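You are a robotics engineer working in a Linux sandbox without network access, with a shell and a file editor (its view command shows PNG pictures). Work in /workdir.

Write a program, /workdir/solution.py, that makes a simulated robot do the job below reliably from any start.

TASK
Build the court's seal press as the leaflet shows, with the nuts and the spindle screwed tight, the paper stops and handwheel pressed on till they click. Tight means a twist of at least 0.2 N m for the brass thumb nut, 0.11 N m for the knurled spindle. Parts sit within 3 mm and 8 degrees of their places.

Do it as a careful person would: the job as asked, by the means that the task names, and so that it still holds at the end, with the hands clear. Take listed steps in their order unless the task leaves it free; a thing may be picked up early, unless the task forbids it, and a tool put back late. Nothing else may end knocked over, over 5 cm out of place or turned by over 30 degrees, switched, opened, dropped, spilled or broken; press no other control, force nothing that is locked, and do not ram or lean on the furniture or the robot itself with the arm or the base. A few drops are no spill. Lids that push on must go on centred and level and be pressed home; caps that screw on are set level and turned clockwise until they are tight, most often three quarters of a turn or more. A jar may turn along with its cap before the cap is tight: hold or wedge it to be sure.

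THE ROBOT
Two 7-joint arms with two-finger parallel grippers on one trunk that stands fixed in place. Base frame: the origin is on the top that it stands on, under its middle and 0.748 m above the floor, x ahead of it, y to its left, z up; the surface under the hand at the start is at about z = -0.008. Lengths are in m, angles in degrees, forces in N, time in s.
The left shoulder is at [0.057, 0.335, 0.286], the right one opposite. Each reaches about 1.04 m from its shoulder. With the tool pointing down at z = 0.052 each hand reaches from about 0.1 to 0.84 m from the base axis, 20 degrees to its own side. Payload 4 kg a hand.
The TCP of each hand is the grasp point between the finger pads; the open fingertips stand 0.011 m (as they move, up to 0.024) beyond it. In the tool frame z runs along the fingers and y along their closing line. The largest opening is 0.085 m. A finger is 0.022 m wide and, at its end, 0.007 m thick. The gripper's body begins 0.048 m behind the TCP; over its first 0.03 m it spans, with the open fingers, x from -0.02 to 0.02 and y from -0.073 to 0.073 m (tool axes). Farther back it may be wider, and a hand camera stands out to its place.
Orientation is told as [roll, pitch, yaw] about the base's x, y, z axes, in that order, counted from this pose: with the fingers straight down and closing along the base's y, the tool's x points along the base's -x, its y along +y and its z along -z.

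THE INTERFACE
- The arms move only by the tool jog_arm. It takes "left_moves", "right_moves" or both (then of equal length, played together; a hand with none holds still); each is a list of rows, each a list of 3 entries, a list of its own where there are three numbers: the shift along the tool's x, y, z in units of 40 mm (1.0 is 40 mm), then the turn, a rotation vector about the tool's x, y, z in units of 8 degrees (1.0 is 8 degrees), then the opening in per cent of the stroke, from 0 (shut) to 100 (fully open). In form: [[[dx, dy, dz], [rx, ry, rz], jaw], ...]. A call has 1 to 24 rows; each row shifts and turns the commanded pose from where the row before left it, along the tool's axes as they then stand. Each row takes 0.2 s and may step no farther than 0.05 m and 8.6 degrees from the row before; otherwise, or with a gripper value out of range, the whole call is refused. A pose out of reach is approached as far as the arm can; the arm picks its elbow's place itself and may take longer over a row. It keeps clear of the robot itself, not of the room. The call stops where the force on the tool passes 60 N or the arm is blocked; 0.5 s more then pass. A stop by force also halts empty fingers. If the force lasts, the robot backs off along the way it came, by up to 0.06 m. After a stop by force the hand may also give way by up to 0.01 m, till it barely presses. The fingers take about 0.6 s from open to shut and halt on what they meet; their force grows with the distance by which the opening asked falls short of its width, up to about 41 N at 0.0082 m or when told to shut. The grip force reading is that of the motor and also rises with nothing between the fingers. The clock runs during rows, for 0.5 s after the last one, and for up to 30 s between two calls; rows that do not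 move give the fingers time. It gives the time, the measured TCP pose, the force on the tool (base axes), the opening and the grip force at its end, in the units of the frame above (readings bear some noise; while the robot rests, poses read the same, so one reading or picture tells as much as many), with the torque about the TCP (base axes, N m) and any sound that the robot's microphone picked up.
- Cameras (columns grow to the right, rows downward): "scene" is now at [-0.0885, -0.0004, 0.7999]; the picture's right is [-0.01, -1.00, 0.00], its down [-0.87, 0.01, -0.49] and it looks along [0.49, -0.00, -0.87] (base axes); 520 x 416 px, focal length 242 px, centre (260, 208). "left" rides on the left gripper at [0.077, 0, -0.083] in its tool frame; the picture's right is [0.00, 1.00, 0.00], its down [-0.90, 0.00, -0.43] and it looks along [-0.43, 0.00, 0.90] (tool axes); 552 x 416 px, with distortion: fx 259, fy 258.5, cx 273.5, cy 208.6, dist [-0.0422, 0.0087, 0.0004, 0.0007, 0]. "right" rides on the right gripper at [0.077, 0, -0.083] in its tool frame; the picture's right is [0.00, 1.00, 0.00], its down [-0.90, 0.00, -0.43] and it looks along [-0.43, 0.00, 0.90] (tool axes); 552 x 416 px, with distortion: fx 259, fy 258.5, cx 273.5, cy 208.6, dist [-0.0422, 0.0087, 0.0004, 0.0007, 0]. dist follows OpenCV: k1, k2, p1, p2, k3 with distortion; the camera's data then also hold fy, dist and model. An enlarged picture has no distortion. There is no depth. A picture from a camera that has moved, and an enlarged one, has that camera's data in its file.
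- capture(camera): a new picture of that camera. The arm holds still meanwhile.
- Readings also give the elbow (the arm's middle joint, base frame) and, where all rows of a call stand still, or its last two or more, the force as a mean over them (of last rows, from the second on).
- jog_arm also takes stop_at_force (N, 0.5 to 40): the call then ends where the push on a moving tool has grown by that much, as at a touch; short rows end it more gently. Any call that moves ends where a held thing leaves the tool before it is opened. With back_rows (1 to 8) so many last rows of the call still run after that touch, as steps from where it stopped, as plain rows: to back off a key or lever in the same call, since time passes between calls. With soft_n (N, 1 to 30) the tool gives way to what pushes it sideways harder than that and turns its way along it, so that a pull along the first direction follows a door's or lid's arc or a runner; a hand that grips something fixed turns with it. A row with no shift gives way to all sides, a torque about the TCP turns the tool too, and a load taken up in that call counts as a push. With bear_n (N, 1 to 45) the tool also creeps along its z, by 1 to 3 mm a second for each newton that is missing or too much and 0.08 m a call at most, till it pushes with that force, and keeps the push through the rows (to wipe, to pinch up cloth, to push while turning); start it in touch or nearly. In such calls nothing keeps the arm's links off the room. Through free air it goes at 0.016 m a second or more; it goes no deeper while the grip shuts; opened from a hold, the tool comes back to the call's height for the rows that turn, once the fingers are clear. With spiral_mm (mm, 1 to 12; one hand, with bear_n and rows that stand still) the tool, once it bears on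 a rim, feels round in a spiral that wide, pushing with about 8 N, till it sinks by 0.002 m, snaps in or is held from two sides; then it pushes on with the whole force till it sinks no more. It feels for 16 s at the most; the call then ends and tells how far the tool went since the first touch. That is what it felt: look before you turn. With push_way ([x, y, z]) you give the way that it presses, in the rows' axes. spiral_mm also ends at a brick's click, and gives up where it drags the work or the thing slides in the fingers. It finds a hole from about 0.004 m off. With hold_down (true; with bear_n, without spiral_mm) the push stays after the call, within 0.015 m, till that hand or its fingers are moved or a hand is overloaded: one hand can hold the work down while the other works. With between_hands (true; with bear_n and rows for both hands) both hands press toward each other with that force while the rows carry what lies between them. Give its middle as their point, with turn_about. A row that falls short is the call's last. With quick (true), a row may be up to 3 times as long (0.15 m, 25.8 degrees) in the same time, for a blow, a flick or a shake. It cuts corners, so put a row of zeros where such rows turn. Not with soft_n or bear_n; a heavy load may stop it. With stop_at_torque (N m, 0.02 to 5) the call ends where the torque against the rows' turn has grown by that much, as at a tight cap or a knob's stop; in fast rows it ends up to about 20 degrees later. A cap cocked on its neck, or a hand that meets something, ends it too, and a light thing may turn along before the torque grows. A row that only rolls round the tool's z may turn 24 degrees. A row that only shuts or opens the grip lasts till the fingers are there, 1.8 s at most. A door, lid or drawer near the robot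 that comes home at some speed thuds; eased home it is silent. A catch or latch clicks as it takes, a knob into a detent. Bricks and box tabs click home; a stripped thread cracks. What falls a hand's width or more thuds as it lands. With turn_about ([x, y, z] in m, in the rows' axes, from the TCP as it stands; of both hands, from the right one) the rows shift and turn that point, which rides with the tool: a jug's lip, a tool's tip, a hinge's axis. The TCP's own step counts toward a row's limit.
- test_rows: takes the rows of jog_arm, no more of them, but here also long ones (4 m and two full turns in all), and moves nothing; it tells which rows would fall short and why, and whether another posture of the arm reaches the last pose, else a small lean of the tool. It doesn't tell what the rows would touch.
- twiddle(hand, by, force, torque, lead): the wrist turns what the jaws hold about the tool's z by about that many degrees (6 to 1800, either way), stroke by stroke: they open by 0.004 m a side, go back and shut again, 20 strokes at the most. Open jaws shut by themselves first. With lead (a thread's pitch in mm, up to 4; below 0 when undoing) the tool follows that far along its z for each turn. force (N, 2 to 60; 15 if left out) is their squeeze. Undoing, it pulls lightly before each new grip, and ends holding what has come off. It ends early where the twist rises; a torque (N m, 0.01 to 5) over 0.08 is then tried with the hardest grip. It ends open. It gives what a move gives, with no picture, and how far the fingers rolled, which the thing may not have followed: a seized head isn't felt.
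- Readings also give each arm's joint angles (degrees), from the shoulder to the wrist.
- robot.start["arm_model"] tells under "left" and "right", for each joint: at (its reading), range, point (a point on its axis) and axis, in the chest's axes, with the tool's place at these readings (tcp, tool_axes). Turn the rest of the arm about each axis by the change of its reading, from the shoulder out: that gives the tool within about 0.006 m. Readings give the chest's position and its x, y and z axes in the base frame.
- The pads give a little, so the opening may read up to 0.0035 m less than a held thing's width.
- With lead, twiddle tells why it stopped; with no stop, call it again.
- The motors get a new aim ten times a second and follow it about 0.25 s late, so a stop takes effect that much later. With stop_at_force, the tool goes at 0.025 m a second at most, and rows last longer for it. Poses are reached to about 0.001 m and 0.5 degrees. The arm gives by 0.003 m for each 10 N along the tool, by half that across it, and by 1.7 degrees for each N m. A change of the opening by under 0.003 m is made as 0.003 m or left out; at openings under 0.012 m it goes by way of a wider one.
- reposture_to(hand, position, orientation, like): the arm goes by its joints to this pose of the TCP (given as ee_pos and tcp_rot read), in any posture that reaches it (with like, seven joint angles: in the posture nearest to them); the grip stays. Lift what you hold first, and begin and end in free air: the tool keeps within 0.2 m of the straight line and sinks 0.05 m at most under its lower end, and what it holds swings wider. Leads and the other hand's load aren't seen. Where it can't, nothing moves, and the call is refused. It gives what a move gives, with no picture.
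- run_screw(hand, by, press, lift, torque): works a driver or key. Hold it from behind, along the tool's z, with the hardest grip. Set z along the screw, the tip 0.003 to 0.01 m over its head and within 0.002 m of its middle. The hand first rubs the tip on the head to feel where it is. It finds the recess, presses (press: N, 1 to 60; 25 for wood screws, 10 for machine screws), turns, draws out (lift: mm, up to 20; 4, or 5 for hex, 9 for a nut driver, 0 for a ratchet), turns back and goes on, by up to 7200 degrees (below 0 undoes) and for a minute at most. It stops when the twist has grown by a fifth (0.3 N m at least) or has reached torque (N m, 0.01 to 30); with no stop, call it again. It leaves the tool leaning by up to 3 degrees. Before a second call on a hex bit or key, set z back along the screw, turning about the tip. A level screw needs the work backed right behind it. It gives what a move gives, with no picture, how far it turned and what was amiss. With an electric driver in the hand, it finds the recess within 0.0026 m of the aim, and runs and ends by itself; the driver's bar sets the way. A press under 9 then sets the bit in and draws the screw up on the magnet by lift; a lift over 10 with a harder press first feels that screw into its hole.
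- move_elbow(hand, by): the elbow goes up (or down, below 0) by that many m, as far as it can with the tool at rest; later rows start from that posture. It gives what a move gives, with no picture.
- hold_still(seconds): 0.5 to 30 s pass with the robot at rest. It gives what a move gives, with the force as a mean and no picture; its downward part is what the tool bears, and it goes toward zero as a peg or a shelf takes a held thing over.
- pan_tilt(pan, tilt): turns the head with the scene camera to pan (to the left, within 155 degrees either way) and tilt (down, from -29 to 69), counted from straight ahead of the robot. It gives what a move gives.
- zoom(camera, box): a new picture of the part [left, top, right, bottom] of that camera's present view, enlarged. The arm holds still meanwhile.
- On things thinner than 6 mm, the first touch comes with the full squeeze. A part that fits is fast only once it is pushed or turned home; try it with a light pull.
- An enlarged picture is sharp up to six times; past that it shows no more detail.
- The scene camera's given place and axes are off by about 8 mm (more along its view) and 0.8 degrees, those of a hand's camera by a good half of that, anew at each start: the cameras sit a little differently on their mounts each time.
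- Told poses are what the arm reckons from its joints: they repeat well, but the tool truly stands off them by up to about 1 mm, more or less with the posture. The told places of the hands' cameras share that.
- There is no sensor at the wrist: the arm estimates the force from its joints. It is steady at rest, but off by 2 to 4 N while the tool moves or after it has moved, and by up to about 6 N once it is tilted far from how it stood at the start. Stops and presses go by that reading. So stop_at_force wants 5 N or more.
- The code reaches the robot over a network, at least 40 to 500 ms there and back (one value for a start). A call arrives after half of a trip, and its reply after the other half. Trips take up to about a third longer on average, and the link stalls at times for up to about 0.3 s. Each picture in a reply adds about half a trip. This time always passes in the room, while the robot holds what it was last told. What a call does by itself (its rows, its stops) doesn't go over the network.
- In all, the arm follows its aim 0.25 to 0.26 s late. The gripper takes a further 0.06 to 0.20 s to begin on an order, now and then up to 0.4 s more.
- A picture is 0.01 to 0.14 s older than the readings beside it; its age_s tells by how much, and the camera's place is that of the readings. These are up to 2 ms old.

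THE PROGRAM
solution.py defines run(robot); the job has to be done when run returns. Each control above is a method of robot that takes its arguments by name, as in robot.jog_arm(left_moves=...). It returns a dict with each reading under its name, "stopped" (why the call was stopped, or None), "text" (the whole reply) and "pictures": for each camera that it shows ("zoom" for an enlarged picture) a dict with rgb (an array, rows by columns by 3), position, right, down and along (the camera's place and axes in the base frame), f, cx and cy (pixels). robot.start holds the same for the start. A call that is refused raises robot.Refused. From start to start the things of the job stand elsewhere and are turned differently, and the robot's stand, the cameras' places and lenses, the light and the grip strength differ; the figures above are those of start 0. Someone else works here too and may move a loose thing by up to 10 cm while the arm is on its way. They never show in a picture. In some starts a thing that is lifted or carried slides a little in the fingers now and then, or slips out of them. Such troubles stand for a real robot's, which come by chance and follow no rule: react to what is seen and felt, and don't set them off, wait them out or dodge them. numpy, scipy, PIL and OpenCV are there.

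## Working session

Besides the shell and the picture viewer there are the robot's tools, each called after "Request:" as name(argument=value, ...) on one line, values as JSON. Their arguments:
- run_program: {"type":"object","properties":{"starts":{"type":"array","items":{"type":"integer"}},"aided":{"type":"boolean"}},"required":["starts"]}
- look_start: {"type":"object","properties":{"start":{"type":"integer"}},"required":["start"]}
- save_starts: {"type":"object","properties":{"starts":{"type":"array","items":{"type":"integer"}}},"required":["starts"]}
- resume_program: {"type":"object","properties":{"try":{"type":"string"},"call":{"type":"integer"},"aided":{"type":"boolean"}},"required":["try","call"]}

Start 0 reads:
time: 0.0
left_ee_pos: [0.4884, 0.2385, 0.2753]
left_tcp_rot: [-0.1, 0.0, 0.0]
left_contact_force: [0.0, 0.0, 0.0]
left_moment: [0.0, 0.0, 0.0]
left_opening: 0.0851
left_grasp_force: 0.0
left_joint angles: [-28.0, 33.5, -66.3, 87.5, 31.0, 79.3, 139.4]
left_elbow: [0.257, 0.445, 0.6401]
right_ee_pos: [0.4477, -0.1029, 0.2451]
right_tcp_rot: [-0.1, 0.1, 0.0]
right_contact_force: [0.0, 0.0, 0.0]
right_moment: [0.0, 0.0, 0.0]
right_opening: 0.0851
right_grasp_force: 0.0
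right_joint angles: [11.6, 24.9, -27.5, 89.5, 12.1, 68.6, 138.8]
right_elbow: [0.232, -0.301, 0.669]
chest position: [0.0001, 0.0002, 0.2857]
chest axes: [[1.0, -0.0004, 0.0], [0.0004, 1.0, 0.0], [0.0, 0.0, 1.0]]
head pan, tilt: [-0.4, 60.4]
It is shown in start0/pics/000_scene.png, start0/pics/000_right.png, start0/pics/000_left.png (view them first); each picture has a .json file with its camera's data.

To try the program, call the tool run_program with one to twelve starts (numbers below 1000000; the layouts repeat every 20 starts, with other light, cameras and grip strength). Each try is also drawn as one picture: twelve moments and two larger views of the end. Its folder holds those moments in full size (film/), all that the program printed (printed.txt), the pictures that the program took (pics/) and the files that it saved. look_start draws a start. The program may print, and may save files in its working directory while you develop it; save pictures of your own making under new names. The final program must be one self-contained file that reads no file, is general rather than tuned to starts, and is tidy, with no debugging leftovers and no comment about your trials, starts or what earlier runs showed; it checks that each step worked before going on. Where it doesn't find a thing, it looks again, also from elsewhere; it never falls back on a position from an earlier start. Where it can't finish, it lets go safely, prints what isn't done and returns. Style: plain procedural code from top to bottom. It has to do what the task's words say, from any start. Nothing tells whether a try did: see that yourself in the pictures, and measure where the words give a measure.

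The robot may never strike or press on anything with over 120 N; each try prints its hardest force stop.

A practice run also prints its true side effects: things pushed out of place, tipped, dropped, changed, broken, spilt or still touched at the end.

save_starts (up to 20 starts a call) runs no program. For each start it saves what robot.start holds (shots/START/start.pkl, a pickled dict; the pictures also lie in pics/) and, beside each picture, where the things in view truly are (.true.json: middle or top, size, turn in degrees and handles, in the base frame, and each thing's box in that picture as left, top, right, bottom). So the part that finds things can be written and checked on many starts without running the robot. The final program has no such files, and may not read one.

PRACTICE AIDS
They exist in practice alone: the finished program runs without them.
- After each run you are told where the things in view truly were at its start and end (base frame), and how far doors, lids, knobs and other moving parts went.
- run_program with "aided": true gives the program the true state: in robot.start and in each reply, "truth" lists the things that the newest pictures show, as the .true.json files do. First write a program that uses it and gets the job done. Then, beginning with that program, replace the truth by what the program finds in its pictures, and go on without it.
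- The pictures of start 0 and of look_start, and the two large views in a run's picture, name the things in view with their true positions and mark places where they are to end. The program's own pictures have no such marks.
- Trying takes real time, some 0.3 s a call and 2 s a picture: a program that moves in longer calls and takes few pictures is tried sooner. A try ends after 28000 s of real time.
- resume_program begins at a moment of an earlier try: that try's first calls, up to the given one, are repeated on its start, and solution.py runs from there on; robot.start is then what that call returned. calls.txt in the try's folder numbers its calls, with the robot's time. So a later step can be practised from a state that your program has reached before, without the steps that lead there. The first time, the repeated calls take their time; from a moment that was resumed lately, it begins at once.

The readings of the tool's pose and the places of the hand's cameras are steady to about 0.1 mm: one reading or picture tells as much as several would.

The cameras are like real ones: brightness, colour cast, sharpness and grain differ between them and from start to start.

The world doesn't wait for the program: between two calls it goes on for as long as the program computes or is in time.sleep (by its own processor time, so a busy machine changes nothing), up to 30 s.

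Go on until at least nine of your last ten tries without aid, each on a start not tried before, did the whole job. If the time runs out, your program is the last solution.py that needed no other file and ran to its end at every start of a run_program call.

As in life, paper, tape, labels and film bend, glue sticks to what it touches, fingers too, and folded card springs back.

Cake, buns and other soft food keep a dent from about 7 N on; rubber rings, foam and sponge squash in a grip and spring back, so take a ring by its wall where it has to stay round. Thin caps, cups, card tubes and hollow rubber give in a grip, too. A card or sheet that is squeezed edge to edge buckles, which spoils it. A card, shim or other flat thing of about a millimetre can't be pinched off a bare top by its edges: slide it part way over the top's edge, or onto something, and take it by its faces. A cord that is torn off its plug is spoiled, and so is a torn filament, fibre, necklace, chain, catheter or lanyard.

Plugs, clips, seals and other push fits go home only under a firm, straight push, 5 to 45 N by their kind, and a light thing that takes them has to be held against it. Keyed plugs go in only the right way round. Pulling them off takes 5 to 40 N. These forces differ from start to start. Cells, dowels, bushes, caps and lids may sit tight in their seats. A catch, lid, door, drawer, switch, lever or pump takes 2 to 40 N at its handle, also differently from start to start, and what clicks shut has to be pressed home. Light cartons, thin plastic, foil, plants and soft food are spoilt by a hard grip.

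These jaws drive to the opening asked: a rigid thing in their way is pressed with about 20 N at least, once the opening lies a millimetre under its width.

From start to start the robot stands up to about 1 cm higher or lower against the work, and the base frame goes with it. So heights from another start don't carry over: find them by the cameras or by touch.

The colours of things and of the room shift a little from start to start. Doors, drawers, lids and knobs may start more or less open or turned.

```bash
cd /workdir && ls -laR . | head -50 && cat start0/pics/*.json; nproc; free -g; python3 -c "import cv2, scipy, numpy; print(cv2.__version__, scipy.__version__, numpy.__version__)"; pip list 2>/dev/null | head -60
```

```text
.:
total 16
drwxr-xr-x  4 agent agent 4096 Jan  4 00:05 .
drwxr-xr-x 22 root  root  4096 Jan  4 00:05 ..
drwxr-xr-x  2 agent agent 4096 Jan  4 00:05 pics
drwxr-xr-x  3 agent agent 4096 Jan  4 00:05 start0

./pics:
total 8
drwxr-xr-x 2 agent agent 4096 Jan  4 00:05 .
drwxr-xr-x 4 agent agent 4096 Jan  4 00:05 ..

./start0:
total 12
drwxr-xr-x 3 agent agent 4096 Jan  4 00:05 .
drwxr-xr-x 4 agent agent 4096 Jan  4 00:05 ..
drwxr-xr-x 2 agent agent 4096 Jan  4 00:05 pics

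./start0/pics:
total 1000
drwxr-xr-x 2 agent agent   4096 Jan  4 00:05 .
drwxr-xr-x 3 agent agent   4096 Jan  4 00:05 ..
-rw-r--r-- 1 agent agent    273 Jan  1  1970 000_left.json
-rw-r--r-- 1 agent agent 363154 Jan  1  1970 000_left.png
-rw-r--r-- 1 agent agent    273 Jan  1  1970 000_right.json
-rw-r--r-- 1 agent agent 302996 Jan  1  1970 000_right.png
-rw-r--r-- 1 agent agent    197 Jan  1  1970 000_scene.json
-rw-r--r-- 1 agent agent 332472 Jan  1  1970 000_scene.png
{"position": [0.4128, 0.2395, 0.3582], "right": [0.0018, 1.0, -0.0009], "down": [0.9023, -0.0013, 0.431], "along": [0.431, -0.0016, -0.9023], "f": 259.0, "cx": 273.5, "cy": 208.6, "fy": 258.5, "dist": [-0.0422, 0.0087, 0.0004, 0.0007, 0], "model": "radial", "age_s": 0.033}{"position": [0.3721, -0.1034, 0.3287], "right": [0.0005, 1.0, -0.0008], "down": [0.9034, -0.0002, 0.429], "along": [0.429, -0.0009, -0.9034], "f": 259.0, "cx": 273.5, "cy": 208.6, "fy": 258.5, "dist": [-0.0422, 0.0087, 0.0004, 0.0007, 0], "model": "radial", "age_s": 0.03}{"position": [-0.0885, -0.0004, 0.7999], "right": [-0.0067, -1.0, 0.0], "down": [-0.8691, 0.0059, -0.4947], "along": [0.4947, -0.0033, -0.8691], "f": 242.2, "cx": 260.0, "cy": 208.0, "age_s": 0.05}2
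               total        used        free      shared  buff/cache   available
Mem:               3           0           3           0           0           3
Swap:              0           0           0
4.12.0 1.16.1 2.3.5
```

View /workdir/start0/pics/000_scene.png

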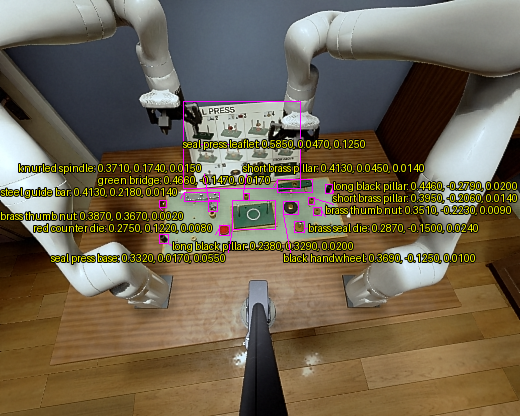

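View /workdir/start0/pics/000_right.png

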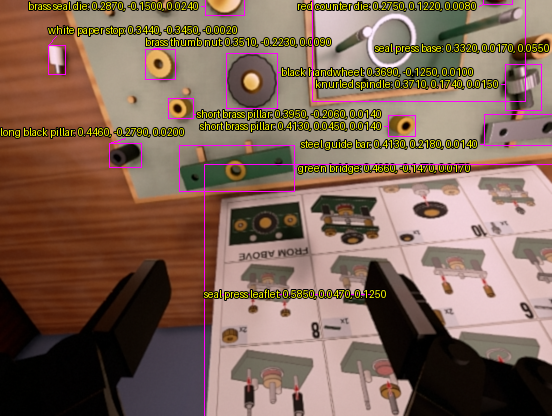

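View /workdir/start0/pics/000_left.png

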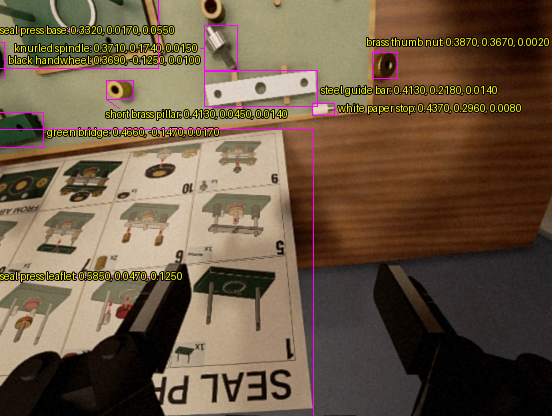

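Request:
save_starts(starts=[0,1,2,3,4,5,6,7,8,9,10,11,12,13,14,15,16,17,18,19])

```text
shots/0: start.pkl, pics/000_scene.true.json, pics/000_right.true.json, pics/000_left.true.json
shots/1: start.pkl, pics/000_scene.true.json, pics/000_right.true.json, pics/000_left.true.json
shots/2: start.pkl, pics/000_scene.true.json, pics/000_right.true.json, pics/000_left.true.json
shots/3: start.pkl, pics/000_scene.true.json, pics/000_right.true.json, pics/000_left.true.json
shots/4: start.pkl, pics/000_scene.true.json, pics/000_right.true.json, pics/000_left.true.json
shots/5: start.pkl, pics/000_scene.true.json, pics/000_right.true.json, pics/000_left.true.json
shots/6: start.pkl, pics/000_scene.true.json, pics/000_right.true.json, pics/000_left.true.json
shots/7: start.pkl, pics/000_scene.true.json, pics/000_right.true.json, pics/000_left.true.json
shots/8: start.pkl, pics/000_scene.true.json, pics/000_right.true.json, pics/000_left.true.json
shots/9: start.pkl, pics/000_scene.true.json, pics/000_right.true.json, pics/000_left.true.json
shots/10: start.pkl, pics/000_scene.true.json, pics/000_right.true.json, pics/000_left.true.json
shots/11: start.pkl, pics/000_scene.true.json, pics/000_right.true.json, pics/000_left.true.json
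shots/12: start.pkl, pics/000_scene.true.json, pics/000_right.true.json, pics/000_left.true.json
shots/13: start.pkl, pics/000_scene.true.json, pics/000_right.true.json, pics/000_left.true.json
shots/14: start.pkl, pics/000_scene.true.json, pics/000_right.true.json, pics/000_left.true.json
shots/15: start.pkl, pics/000_scene.true.json, pics/000_right.true.json, pics/000_left.true.json
shots/16: start.pkl, pics/000_scene.true.json, pics/000_right.true.json, pics/000_left.true.json
shots/17: start.pkl, pics/000_scene.true.json, pics/000_right.true.json, pics/000_left.true.json
shots/18: start.pkl, pics/000_scene.true.json, pics/000_right.true.json, pics/000_left.true.json
shots/19: start.pkl, pics/000_scene.true.json, pics/000_right.true.json, pics/000_left.true.json
```

Request:
look_start(start=0)

```text
time: 0.0
left_ee_pos: [0.4884, 0.2385, 0.2753]
left_tcp_rot: [-0.1, 0.0, 0.0]
left_contact_force: [0.0, 0.0, 0.0]
left_moment: [0.0, 0.0, 0.0]
left_opening: 0.0851
left_grasp_force: 0.0
left_joint angles: [-28.0, 33.5, -66.3, 87.5, 31.0, 79.3, 139.4]
left_elbow: [0.257, 0.445, 0.6401]
right_ee_pos: [0.4477, -0.1029, 0.2451]
right_tcp_rot: [-0.1, 0.1, 0.0]
right_contact_force: [0.0, 0.0, 0.0]
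right_moment: [0.0, 0.0, 0.0]
right_opening: 0.0851
right_grasp_force: 0.0
right_joint angles: [11.6, 24.9, -27.5, 89.5, 12.1, 68.6, 138.8]
right_elbow: [0.232, -0.301, 0.669]
chest position: [0.0001, 0.0002, 0.2857]
chest axes: [[1.0, -0.0004, 0.0], [0.0004, 1.0, 0.0], [0.0, 0.0, 1.0]]
head pan, tilt: [-0.4, 60.4]
pictures: runs/002_start0/pics/000_scene.png, runs/002_start0/pics/000_right.png, runs/002_start0/pics/000_left.png
```

```bash
cd /workdir && cat shots/0/pics/000_scene.true.json; echo; cat shots/0/pics/000_right.true.json; echo; python3 -c "
import pickle
s=pickle.load(open('shots/0/start.pkl','rb'))
for k,v in s.items():
    if k=='pictures':
        for c,p in v.items(): print(c,{a:(b if a!='rgb' else b.shape) for a,b in p.items()})
    else: print(k,':',v)
"; ls shots/0/pics; python3 --version; python3 -c "help('modules')" 2>/dev/null | tail -80; which gcc g++ cc
```

```text
{"time_s": 0.0, "things": [{"name": "red counter die", "centre": [0.275, 0.122, 0.008], "size": [0.038, 0.038, 0.012], "yaw": 74.0, "tilt": 0, "foot_top_z": [0.002, 0.014], "box": [219, 225, 229, 235]}, {"name": "brass seal die", "centre": [0.287, -0.15, 0.024], "size": [0.038, 0.038, 0.045], "yaw": -83.0, "tilt": 0, "foot_top_z": [0.002, 0.047], "box": [294, 221, 304, 232]}, {"name": "steel guide bar", "centre": [0.413, 0.218, 0.014], "size": [0.132, 0.024, 0.008], "yaw": -83.0, "tilt": 0, "foot_top_z": [0.01, 0.018], "box": [184, 192, 219, 201]}, {"name": "green bridge", "centre": [0.466, -0.147, 0.017], "size": [0.136, 0.03, 0.015], "yaw": 101.0, "tilt": 0, "foot_top_z": [0.01, 0.025], "box": [277, 179, 312, 192]}, {"name": "long black pillar", "centre": [0.238, 0.329, 0.02], "size": [0.019, 0.019, 0.036], "yaw": 89.0, "tilt": 0, "foot_top_z": [0.002, 0.038], "box": [159, 234, 168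, 243]}, {"name": "short brass pillar", "centre": [0.413, 0.045, 0.014], "size": [0.019, 0.019, 0.024], "yaw": -18.0, "tilt": 0, "foot_top_z": [0.002, 0.026], "box": [243, 193, 249, 200]}, {"name": "long black pillar", "centre": [0.446, -0.279, 0.02], "size": [0.019, 0.019, 0.036], "yaw": 117.0, "tilt": 0, "foot_top_z": [0.002, 0.038], "box": [325, 184, 332, 193]}, {"name": "short brass pillar", "centre": [0.395, -0.206, 0.014], "size": [0.019, 0.019, 0.024], "yaw": 174.0, "tilt": 0, "foot_top_z": [0.002, 0.026], "box": [308, 197, 314, 204]}, {"name": "brass thumb nut", "centre": [0.387, 0.367, 0.002], "size": [0.026, 0.026, 0.014], "yaw": 112.0, "tilt": 23, "foot_top_z": [-0.011, 0.014], "box": [159, 200, 166, 207]}, {"name": "white paper stop", "centre": [0.437, 0.296, 0.008], "size": [0.013, 0.013, 0.028], "yaw": -84.0, "tilt": 90, "foot_top_z": [0.002, 0.015]}, {"name": "brass thumb nut", "centre": [0.351, -0.223, 0.009], "size": [0.026, 0.026, 0.014], "yaw": 174.0, "tilt": 0, "foot_top_z": [0.002, 0.016], "box": [313, 207, 321, 215]}, {"name": "white paper stop", "centre": [0.344, -0.345, -0.002], "size": [0.013, 0.013, 0.028], "yaw": 77.0, "tilt": 90, "foot_top_z": [-0.009, 0.006]}, {"name": "knurled spindle", "centre": [0.371, 0.174, 0.015], "size": [0.026, 0.026, 0.048], "yaw": 32.0, "tilt": 90, "foot_top_z": [0.002, 0.028], "box": [208, 200, 217, 211]}, {"name": "black handwheel", "centre": [0.369, -0.125, 0.01], "size": [0.054, 0.054, 0.016], "yaw": -83.0, "tilt": 0, "foot_top_z": [0.002, 0.017], "box": [283, 201, 298, 214]}, {"name": "seal press leaflet", "centre": [0.585, 0.047, 0.125], "size": [0.42, 0.193, 0.265], "yaw": -83.0, "tilt": 0, "foot_top_z": [-0.008, 0.257], "box": [183, 101, 300, 188]}, {"name": "seal press base", "centre": [0.332, 0.017, 0.055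], "size": [0.15, 0.09, 0.106], "yaw": -83.0, "tilt": 0, "foot_top_z": [0.002, 0.108], "box": [232, 200, 275, 229]}]}
{"time_s": 0.0, "things": [{"name": "red counter die", "centre": [0.275, 0.122, 0.008], "size": [0.038, 0.038, 0.012], "yaw": 74.0, "tilt": 0, "foot_top_z": [0.002, 0.014], "box": [483, -3, 512, 4]}, {"name": "brass seal die", "centre": [0.287, -0.15, 0.024], "size": [0.038, 0.038, 0.045], "yaw": -83.0, "tilt": 0, "foot_top_z": [0.002, 0.047], "box": [205, -7, 244, 15]}, {"name": "steel guide bar", "centre": [0.413, 0.218, 0.014], "size": [0.132, 0.024, 0.008], "yaw": -83.0, "tilt": 0, "foot_top_z": [0.01, 0.018], "box": [484, 114, 556, 145]}, {"name": "green bridge", "centre": [0.466, -0.147, 0.017], "size": [0.136, 0.03, 0.015], "yaw": 101.0, "tilt": 0, "foot_top_z": [0.01, 0.025], "box": [179, 145, 294, 191]}, {"name": "long black pillar", "centre": [0.238, 0.329, 0.02], "size": [0.019, 0.019, 0.036], "yaw": 89.0, "tilt": 0, "foot_top_z": [0.002, 0.038]}, {"name": "short brass pillar", "centre": [0.413, 0.045, 0.014], "size": [0.019, 0.019, 0.024], "yaw": -18.0, "tilt": 0, "foot_top_z": [0.002, 0.026], "box": [388, 115, 415, 136]}, {"name": "long black pillar", "centre": [0.446, -0.279, 0.02], "size": [0.019, 0.019, 0.036], "yaw": 117.0, "tilt": 0, "foot_top_z": [0.002, 0.038], "box": [109, 143, 141, 167]}, {"name": "short brass pillar", "centre": [0.395, -0.206, 0.014], "size": [0.019, 0.019, 0.024], "yaw": 174.0, "tilt": 0, "foot_top_z": [0.002, 0.026], "box": [168, 98, 193, 118]}, {"name": "brass thumb nut", "centre": [0.387, 0.367, 0.002], "size": [0.026, 0.026, 0.014], "yaw": 112.0, "tilt": 23, "foot_top_z": [-0.011, 0.014]}, {"name": "white paper stop", "centre": [0.437, 0.296, 0.008], "size": [0.013, 0.013, 0.028], "yaw": -84.0, "tilt": 90, "foot_top_z":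 [0.002, 0.015]}, {"name": "brass thumb nut", "centre": [0.351, -0.223, 0.009], "size": [0.026, 0.026, 0.014], "yaw": 174.0, "tilt": 0, "foot_top_z": [0.002, 0.016], "box": [145, 49, 175, 79]}, {"name": "white paper stop", "centre": [0.344, -0.345, -0.002], "size": [0.013, 0.013, 0.028], "yaw": 77.0, "tilt": 90, "foot_top_z": [-0.009, 0.006], "box": [48, 45, 65, 74]}, {"name": "knurled spindle", "centre": [0.371, 0.174, 0.015], "size": [0.026, 0.026, 0.048], "yaw": 32.0, "tilt": 90, "foot_top_z": [0.002, 0.028], "box": [505, 64, 541, 110]}, {"name": "black handwheel", "centre": [0.369, -0.125, 0.01], "size": [0.054, 0.054, 0.016], "yaw": -83.0, "tilt": 0, "foot_top_z": [0.002, 0.017], "box": [226, 53, 277, 108]}, {"name": "seal press leaflet", "centre": [0.585, 0.047, 0.125], "size": [0.42, 0.193, 0.265], "yaw": -83.0, "tilt": 0, "foot_top_z": [-0.008, 0.257], "box": [204, 164, 556, 424]}, {"name": "seal press base", "centre": [0.332, 0.017, 0.055], "size": [0.15, 0.09, 0.106], "yaw": -83.0, "tilt": 0, "foot_top_z": [0.002, 0.108], "box": [312, -7, 525, 101]}]}
stopped : None
text : time: 0.0
left_ee_pos: [0.4884, 0.2385, 0.2753]
left_tcp_rot: [-0.1, 0.0, 0.0]
left_contact_force: [0.0, 0.0, 0.0]
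left_moment: [0.0, 0.0, 0.0]
left_opening: 0.0851
left_grasp_force: 0.0
left_joint angles: [-28.0, 33.5, -66.3, 87.5, 31.0, 79.3, 139.4]
left_elbow: [0.257, 0.445, 0.6401]
right_ee_pos: [0.4477, -0.1029, 0.2451]
right_tcp_rot: [-0.1, 0.1, 0.0]
right_contact_force: [0.0, 0.0, 0.0]
right_moment: [0.0, 0.0, 0.0]
right_opening: 0.0851
right_grasp_force: 0.0
right_joint angles: [11.6, 24.9, -27.5, 89.5, 12.1, 68.6, 138.8]
right_elbow: [0.232, -0.301, 0.669]
chest position: [0.0001, 0.0002, 0.2857]
chest axes: [[1.0, -0.0004, 0.0], [0.0004, 1.0, 0.0], [0.0, 0.0, 1.0]]
head pan, tilt: [-0.4, 60.4]
time : 0.0
left_ee_pos : [0.4884, 0.2385, 0.2753]
left_tcp_rot : [-0.1, 0.0, 0.0]
left_contact_force : [0.0, 0.0, 0.0]
left_moment : [0.0, 0.0, 0.0]
left_opening : 0.0851
left_grasp_force : 0.0
left_joint angles : [-28.0, 33.5, -66.3, 87.5, 31.0, 79.3, 139.4]
left_elbow : [0.257, 0.445, 0.6401]
right_ee_pos : [0.4477, -0.1029, 0.2451]
right_tcp_rot : [-0.1, 0.1, 0.0]
right_contact_force : [0.0, 0.0, 0.0]
right_moment : [0.0, 0.0, 0.0]
right_opening : 0.0851
right_grasp_force : 0.0
right_joint angles : [11.6, 24.9, -27.5, 89.5, 12.1, 68.6, 138.8]
right_elbow : [0.232, -0.301, 0.669]
chest position : [0.0001, 0.0002, 0.2857]
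chest axes : [[1.0, -0.0004, 0.0], [0.0004, 1.0, 0.0], [0.0, 0.0, 1.0]]
head pan, tilt : [-0.4, 60.4]
scene {'position': array([-8.850e-02, -4.000e-04,  7.999e-01]), 'right': array([-0.0067, -1.    ,  0.    ]), 'down': array([-0.8691,  0.0059, -0.4947]), 'along': array([ 0.4947, -0.0033, -0.8691]), 'f': 242.2, 'cx': 260.0, 'cy': 208.0, 'age_s': 0.05, 'rgb': (416, 520, 3)}
right {'position': array([ 0.3721, -0.1034,  0.3287]), 'right': array([ 5.e-04,  1.e+00, -8.e-04]), 'down': array([ 9.034e-01, -2.000e-04,  4.290e-01]), 'along': array([ 4.290e-01, -9.000e-04, -9.034e-01]), 'f': 259.0, 'cx': 273.5, 'cy': 208.6, 'fy': 258.5, 'dist': array([-0.0422,  0.0087,  0.0004,  0.0007,  0.    ]), 'model': 'radial', 'age_s': 0.03, 'rgb': (416, 552, 3)}
left {'position': array([0.4128, 0.2395, 0.3582]), 'right': array([ 1.8e-03,  1.0e+00, -9.0e-04]), 'down': array([ 0.9023, -0.0013,  0.431 ]), 'along': array([ 0.431 , -0.0016, -0.9023]), 'f': 259.0, 'cx': 273.5, 'cy': 208.6, 'fy': 258.5, 'dist': array([-0.0422,  0.0087,  0.0004,  0.0007,  0.    ]), 'model': 'radial', 'age_s': 0.033, 'rgb': (416, 552, 3)}
arm_model : {'left': {'at': [-28.01, 33.54, -66.35, 87.48, 30.98, 79.26, 139.39], 'range': [[-175.0, 175.0], [-126.0, 126.0], [-175.0, 175.0], [2.0, 145.0], [-175.0, 175.0], [-117.0, 117.0], [-175.0, 175.0]], 'point': [[0.06, 0.33, -0.1283], [0.0575, 0.3347, 0.0], [0.1571, 0.395, 0.1754], [0.2567, 0.445, 0.3539], [0.4091, 0.3072, 0.3186], [0.488, 0.2393, 0.299], [0.488, 0.2389, 0.1316]], 'axis': [[0.0, 0.0, -1.0], [-0.4696, 0.8829, 0.0], [0.4879, 0.2595, 0.8335], [0.4856, 0.7128, -0.5062], [0.7461, -0.6396, -0.1849], [0.6508, 0.7593, -0.0004], [0.0009, -0.0012, -1.0]], 'slides': [False, False, False, False, False, False, False], 'tcp': [0.4882, 0.2388, -0.0105], 'tool_axes': [[-1.0,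 -0.0001, -0.0009], [-0.0001, 1.0, -0.0012], [0.0009, -0.0012, -1.0]]}, 'right': {'at': [11.56, 24.95, -27.48, 89.52, 12.05, 68.6, 138.78], 'range': [[-175.0, 175.0], [-126.0, 126.0], [-175.0, 175.0], [2.0, 145.0], [-175.0, 175.0], [-117.0, 117.0], [-175.0, 175.0]], 'point': [[0.06, -0.33, -0.1283], [0.0611, -0.3353, 0.0], [0.1493, -0.3237, 0.1908], [0.2325, -0.3009, 0.3828], [0.3744, -0.168, 0.3076], [0.4484, -0.1028, 0.2688], [0.448, -0.1028, 0.1013]], 'axis': [[0.0, 0.0, 1.0], [-0.2004, 0.9797, 0.0], [-0.4132, -0.0845, -0.9067], [-0.5877, 0.7853, 0.1946], [-0.699, -0.614, 0.3666], [-0.6598, 0.7514, 0.0004], [0.0016, 0.0009, 1.0]], 'slides': [False, False, False, False, False, False, False], 'tcp': [0.4478, -0.1029, -0.0407], 'tool_axes': [[-1.0, -0.0011, 0.0016], [-0.0011, 1.0, -0.0009], [-0.0016, -0.0009, -1.0]]}}
000_left.json
000_left.png
000_left.true.json
000_right.json
000_right.png
000_right.true.json
000_scene.json
000_scene.png
000_scene.true.json
Python 3.13.15
__future__          _string             fileinput           resource
__hello__           _strptime           fnmatch             rlcompleter
__phello__          _struct             fractions           robot_link
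_abc                _suggestions        fsspec              runpy
_aix_support        _symtable           ftplib              sched
_android_support    _sysconfig          functools           scipy
_apple_support      _sysconfigdata__linux_x86_64-linux-gnu gc                  secrets
_ast                _testbuffer         genericpath         select
_asyncio            _testcapi           getopt              selectors
_bisect             _testclinic         getpass             shelve
_blake2             _testclinic_limited gettext             shlex
_bz2                _testexternalinspection glfw                shutil
_codecs             _testimportmultiple glob                signal
_codecs_cn          _testinternalcapi   graphlib            site
_codecs_hk          _testlimitedcapi    grp                 smtplib
_codecs_iso2022     _testmultiphase     gzip                socket
_codecs_jp          _testsinglephase    hashlib             socketserver
_codecs_kr          _thread             heapq               sqlite3
_codecs_tw          _threading_local    hmac                sre_compile
_collections        _tokenize           html                sre_constants
_collections_abc    _tracemalloc        http                sre_parse
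_colorize           _typing             idlelib             ssl
_compat_pickle      _uuid               imaplib             stat
_compression        _warnings           importlib           statistics
_contextvars        _weakref            importlib_resources string
_csv                _weakrefset         inspect             stringprep
_ctypes             _xxtestfuzz         io                  struct
_ctypes_test        _zoneinfo           ipaddress           subprocess
_curses             abc                 itertools           symtable
_curses_panel       absl                json                sys
_datetime           antigravity         keyword             sysconfig
_dbm                argparse            linecache           syslog
_decimal            array               locale              tabnanny
_elementtree        ast                 logging             tarfile
_functools          asyncio             lzma                tempfile
_gdbm               atexit              mailbox             termios
_hashlib            base64              marshal             test
_heapq              bdb                 math                textwrap
_imp                binascii            mimetypes           this
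_interpchannels     bisect              mmap                threading
_interpqueues       builtins            modulefinder        time
_interpreters       bz2                 mujoco              timeit
_io                 cProfile            multiprocessing     tkinter
_ios_support        calendar            netrc               token
_json               cmath               ntpath              tokenize
_locale             cmd                 nturl2path          tomllib
_lsprof             code                numbers             trace
_lzma               codecs              numpy               traceback
_markupbase         codeop              opcode              tracemalloc
_md5                collections         operator            tty
_multibytecodec     colorsys            optparse            turtle
_multiprocessing    compileall          os                  turtledemo
_opcode             concurrent          pathlib             types
_opcode_metadata    configparser        pdb                 typing
_operator           contextlib          pickle              typing_extensions
_osx_support        contextvars         pickletools         unicodedata
_pickle             copy                pkgutil             unittest
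_posixshmem         copyreg             platform            urllib
_posixsubprocess    csv                 plistlib            uuid
_py_abc             ctypes              poplib              venv
_pydatetime         curses              posix               warnings
_pydecimal          cv2                 posixpath           wave
_pyio               dataclasses         pprint              weakref
_pylong             datetime            profile             webbrowser
_pyrepl             dbm                 pstats              wsgiref
_queue              decimal             pty                 xml
_random             difflib             pwd                 xmlrpc
_sha1               dis                 py_compile          xxlimited
_sha2               doctest             pyclbr              xxlimited_35
_sha3               email               pydoc               xxsubtype
_signal             encodings           pydoc_data          zipapp
_sitebuiltins       ensurepip           pyexpat             zipfile
_socket             enum                queue               zipimport
_sqlite3            errno               quopri              zipp
_sre                etils               random              zlib
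_ssl                faulthandler        re                  zoneinfo

Enter any module name to get more help.  Or, type "modules spam" to search
for modules whose name or summary contain the string "spam".
which: no gcc in (/usr/local/sbin:/usr/local/bin:/usr/sbin:/usr/bin:/sbin:/bin)
which: no g++ in (/usr/local/sbin:/usr/local/bin:/usr/sbin:/usr/bin:/sbin:/bin)
which: no cc in (/usr/local/sbin:/usr/local/bin:/usr/sbin:/usr/bin:/sbin:/bin)
```

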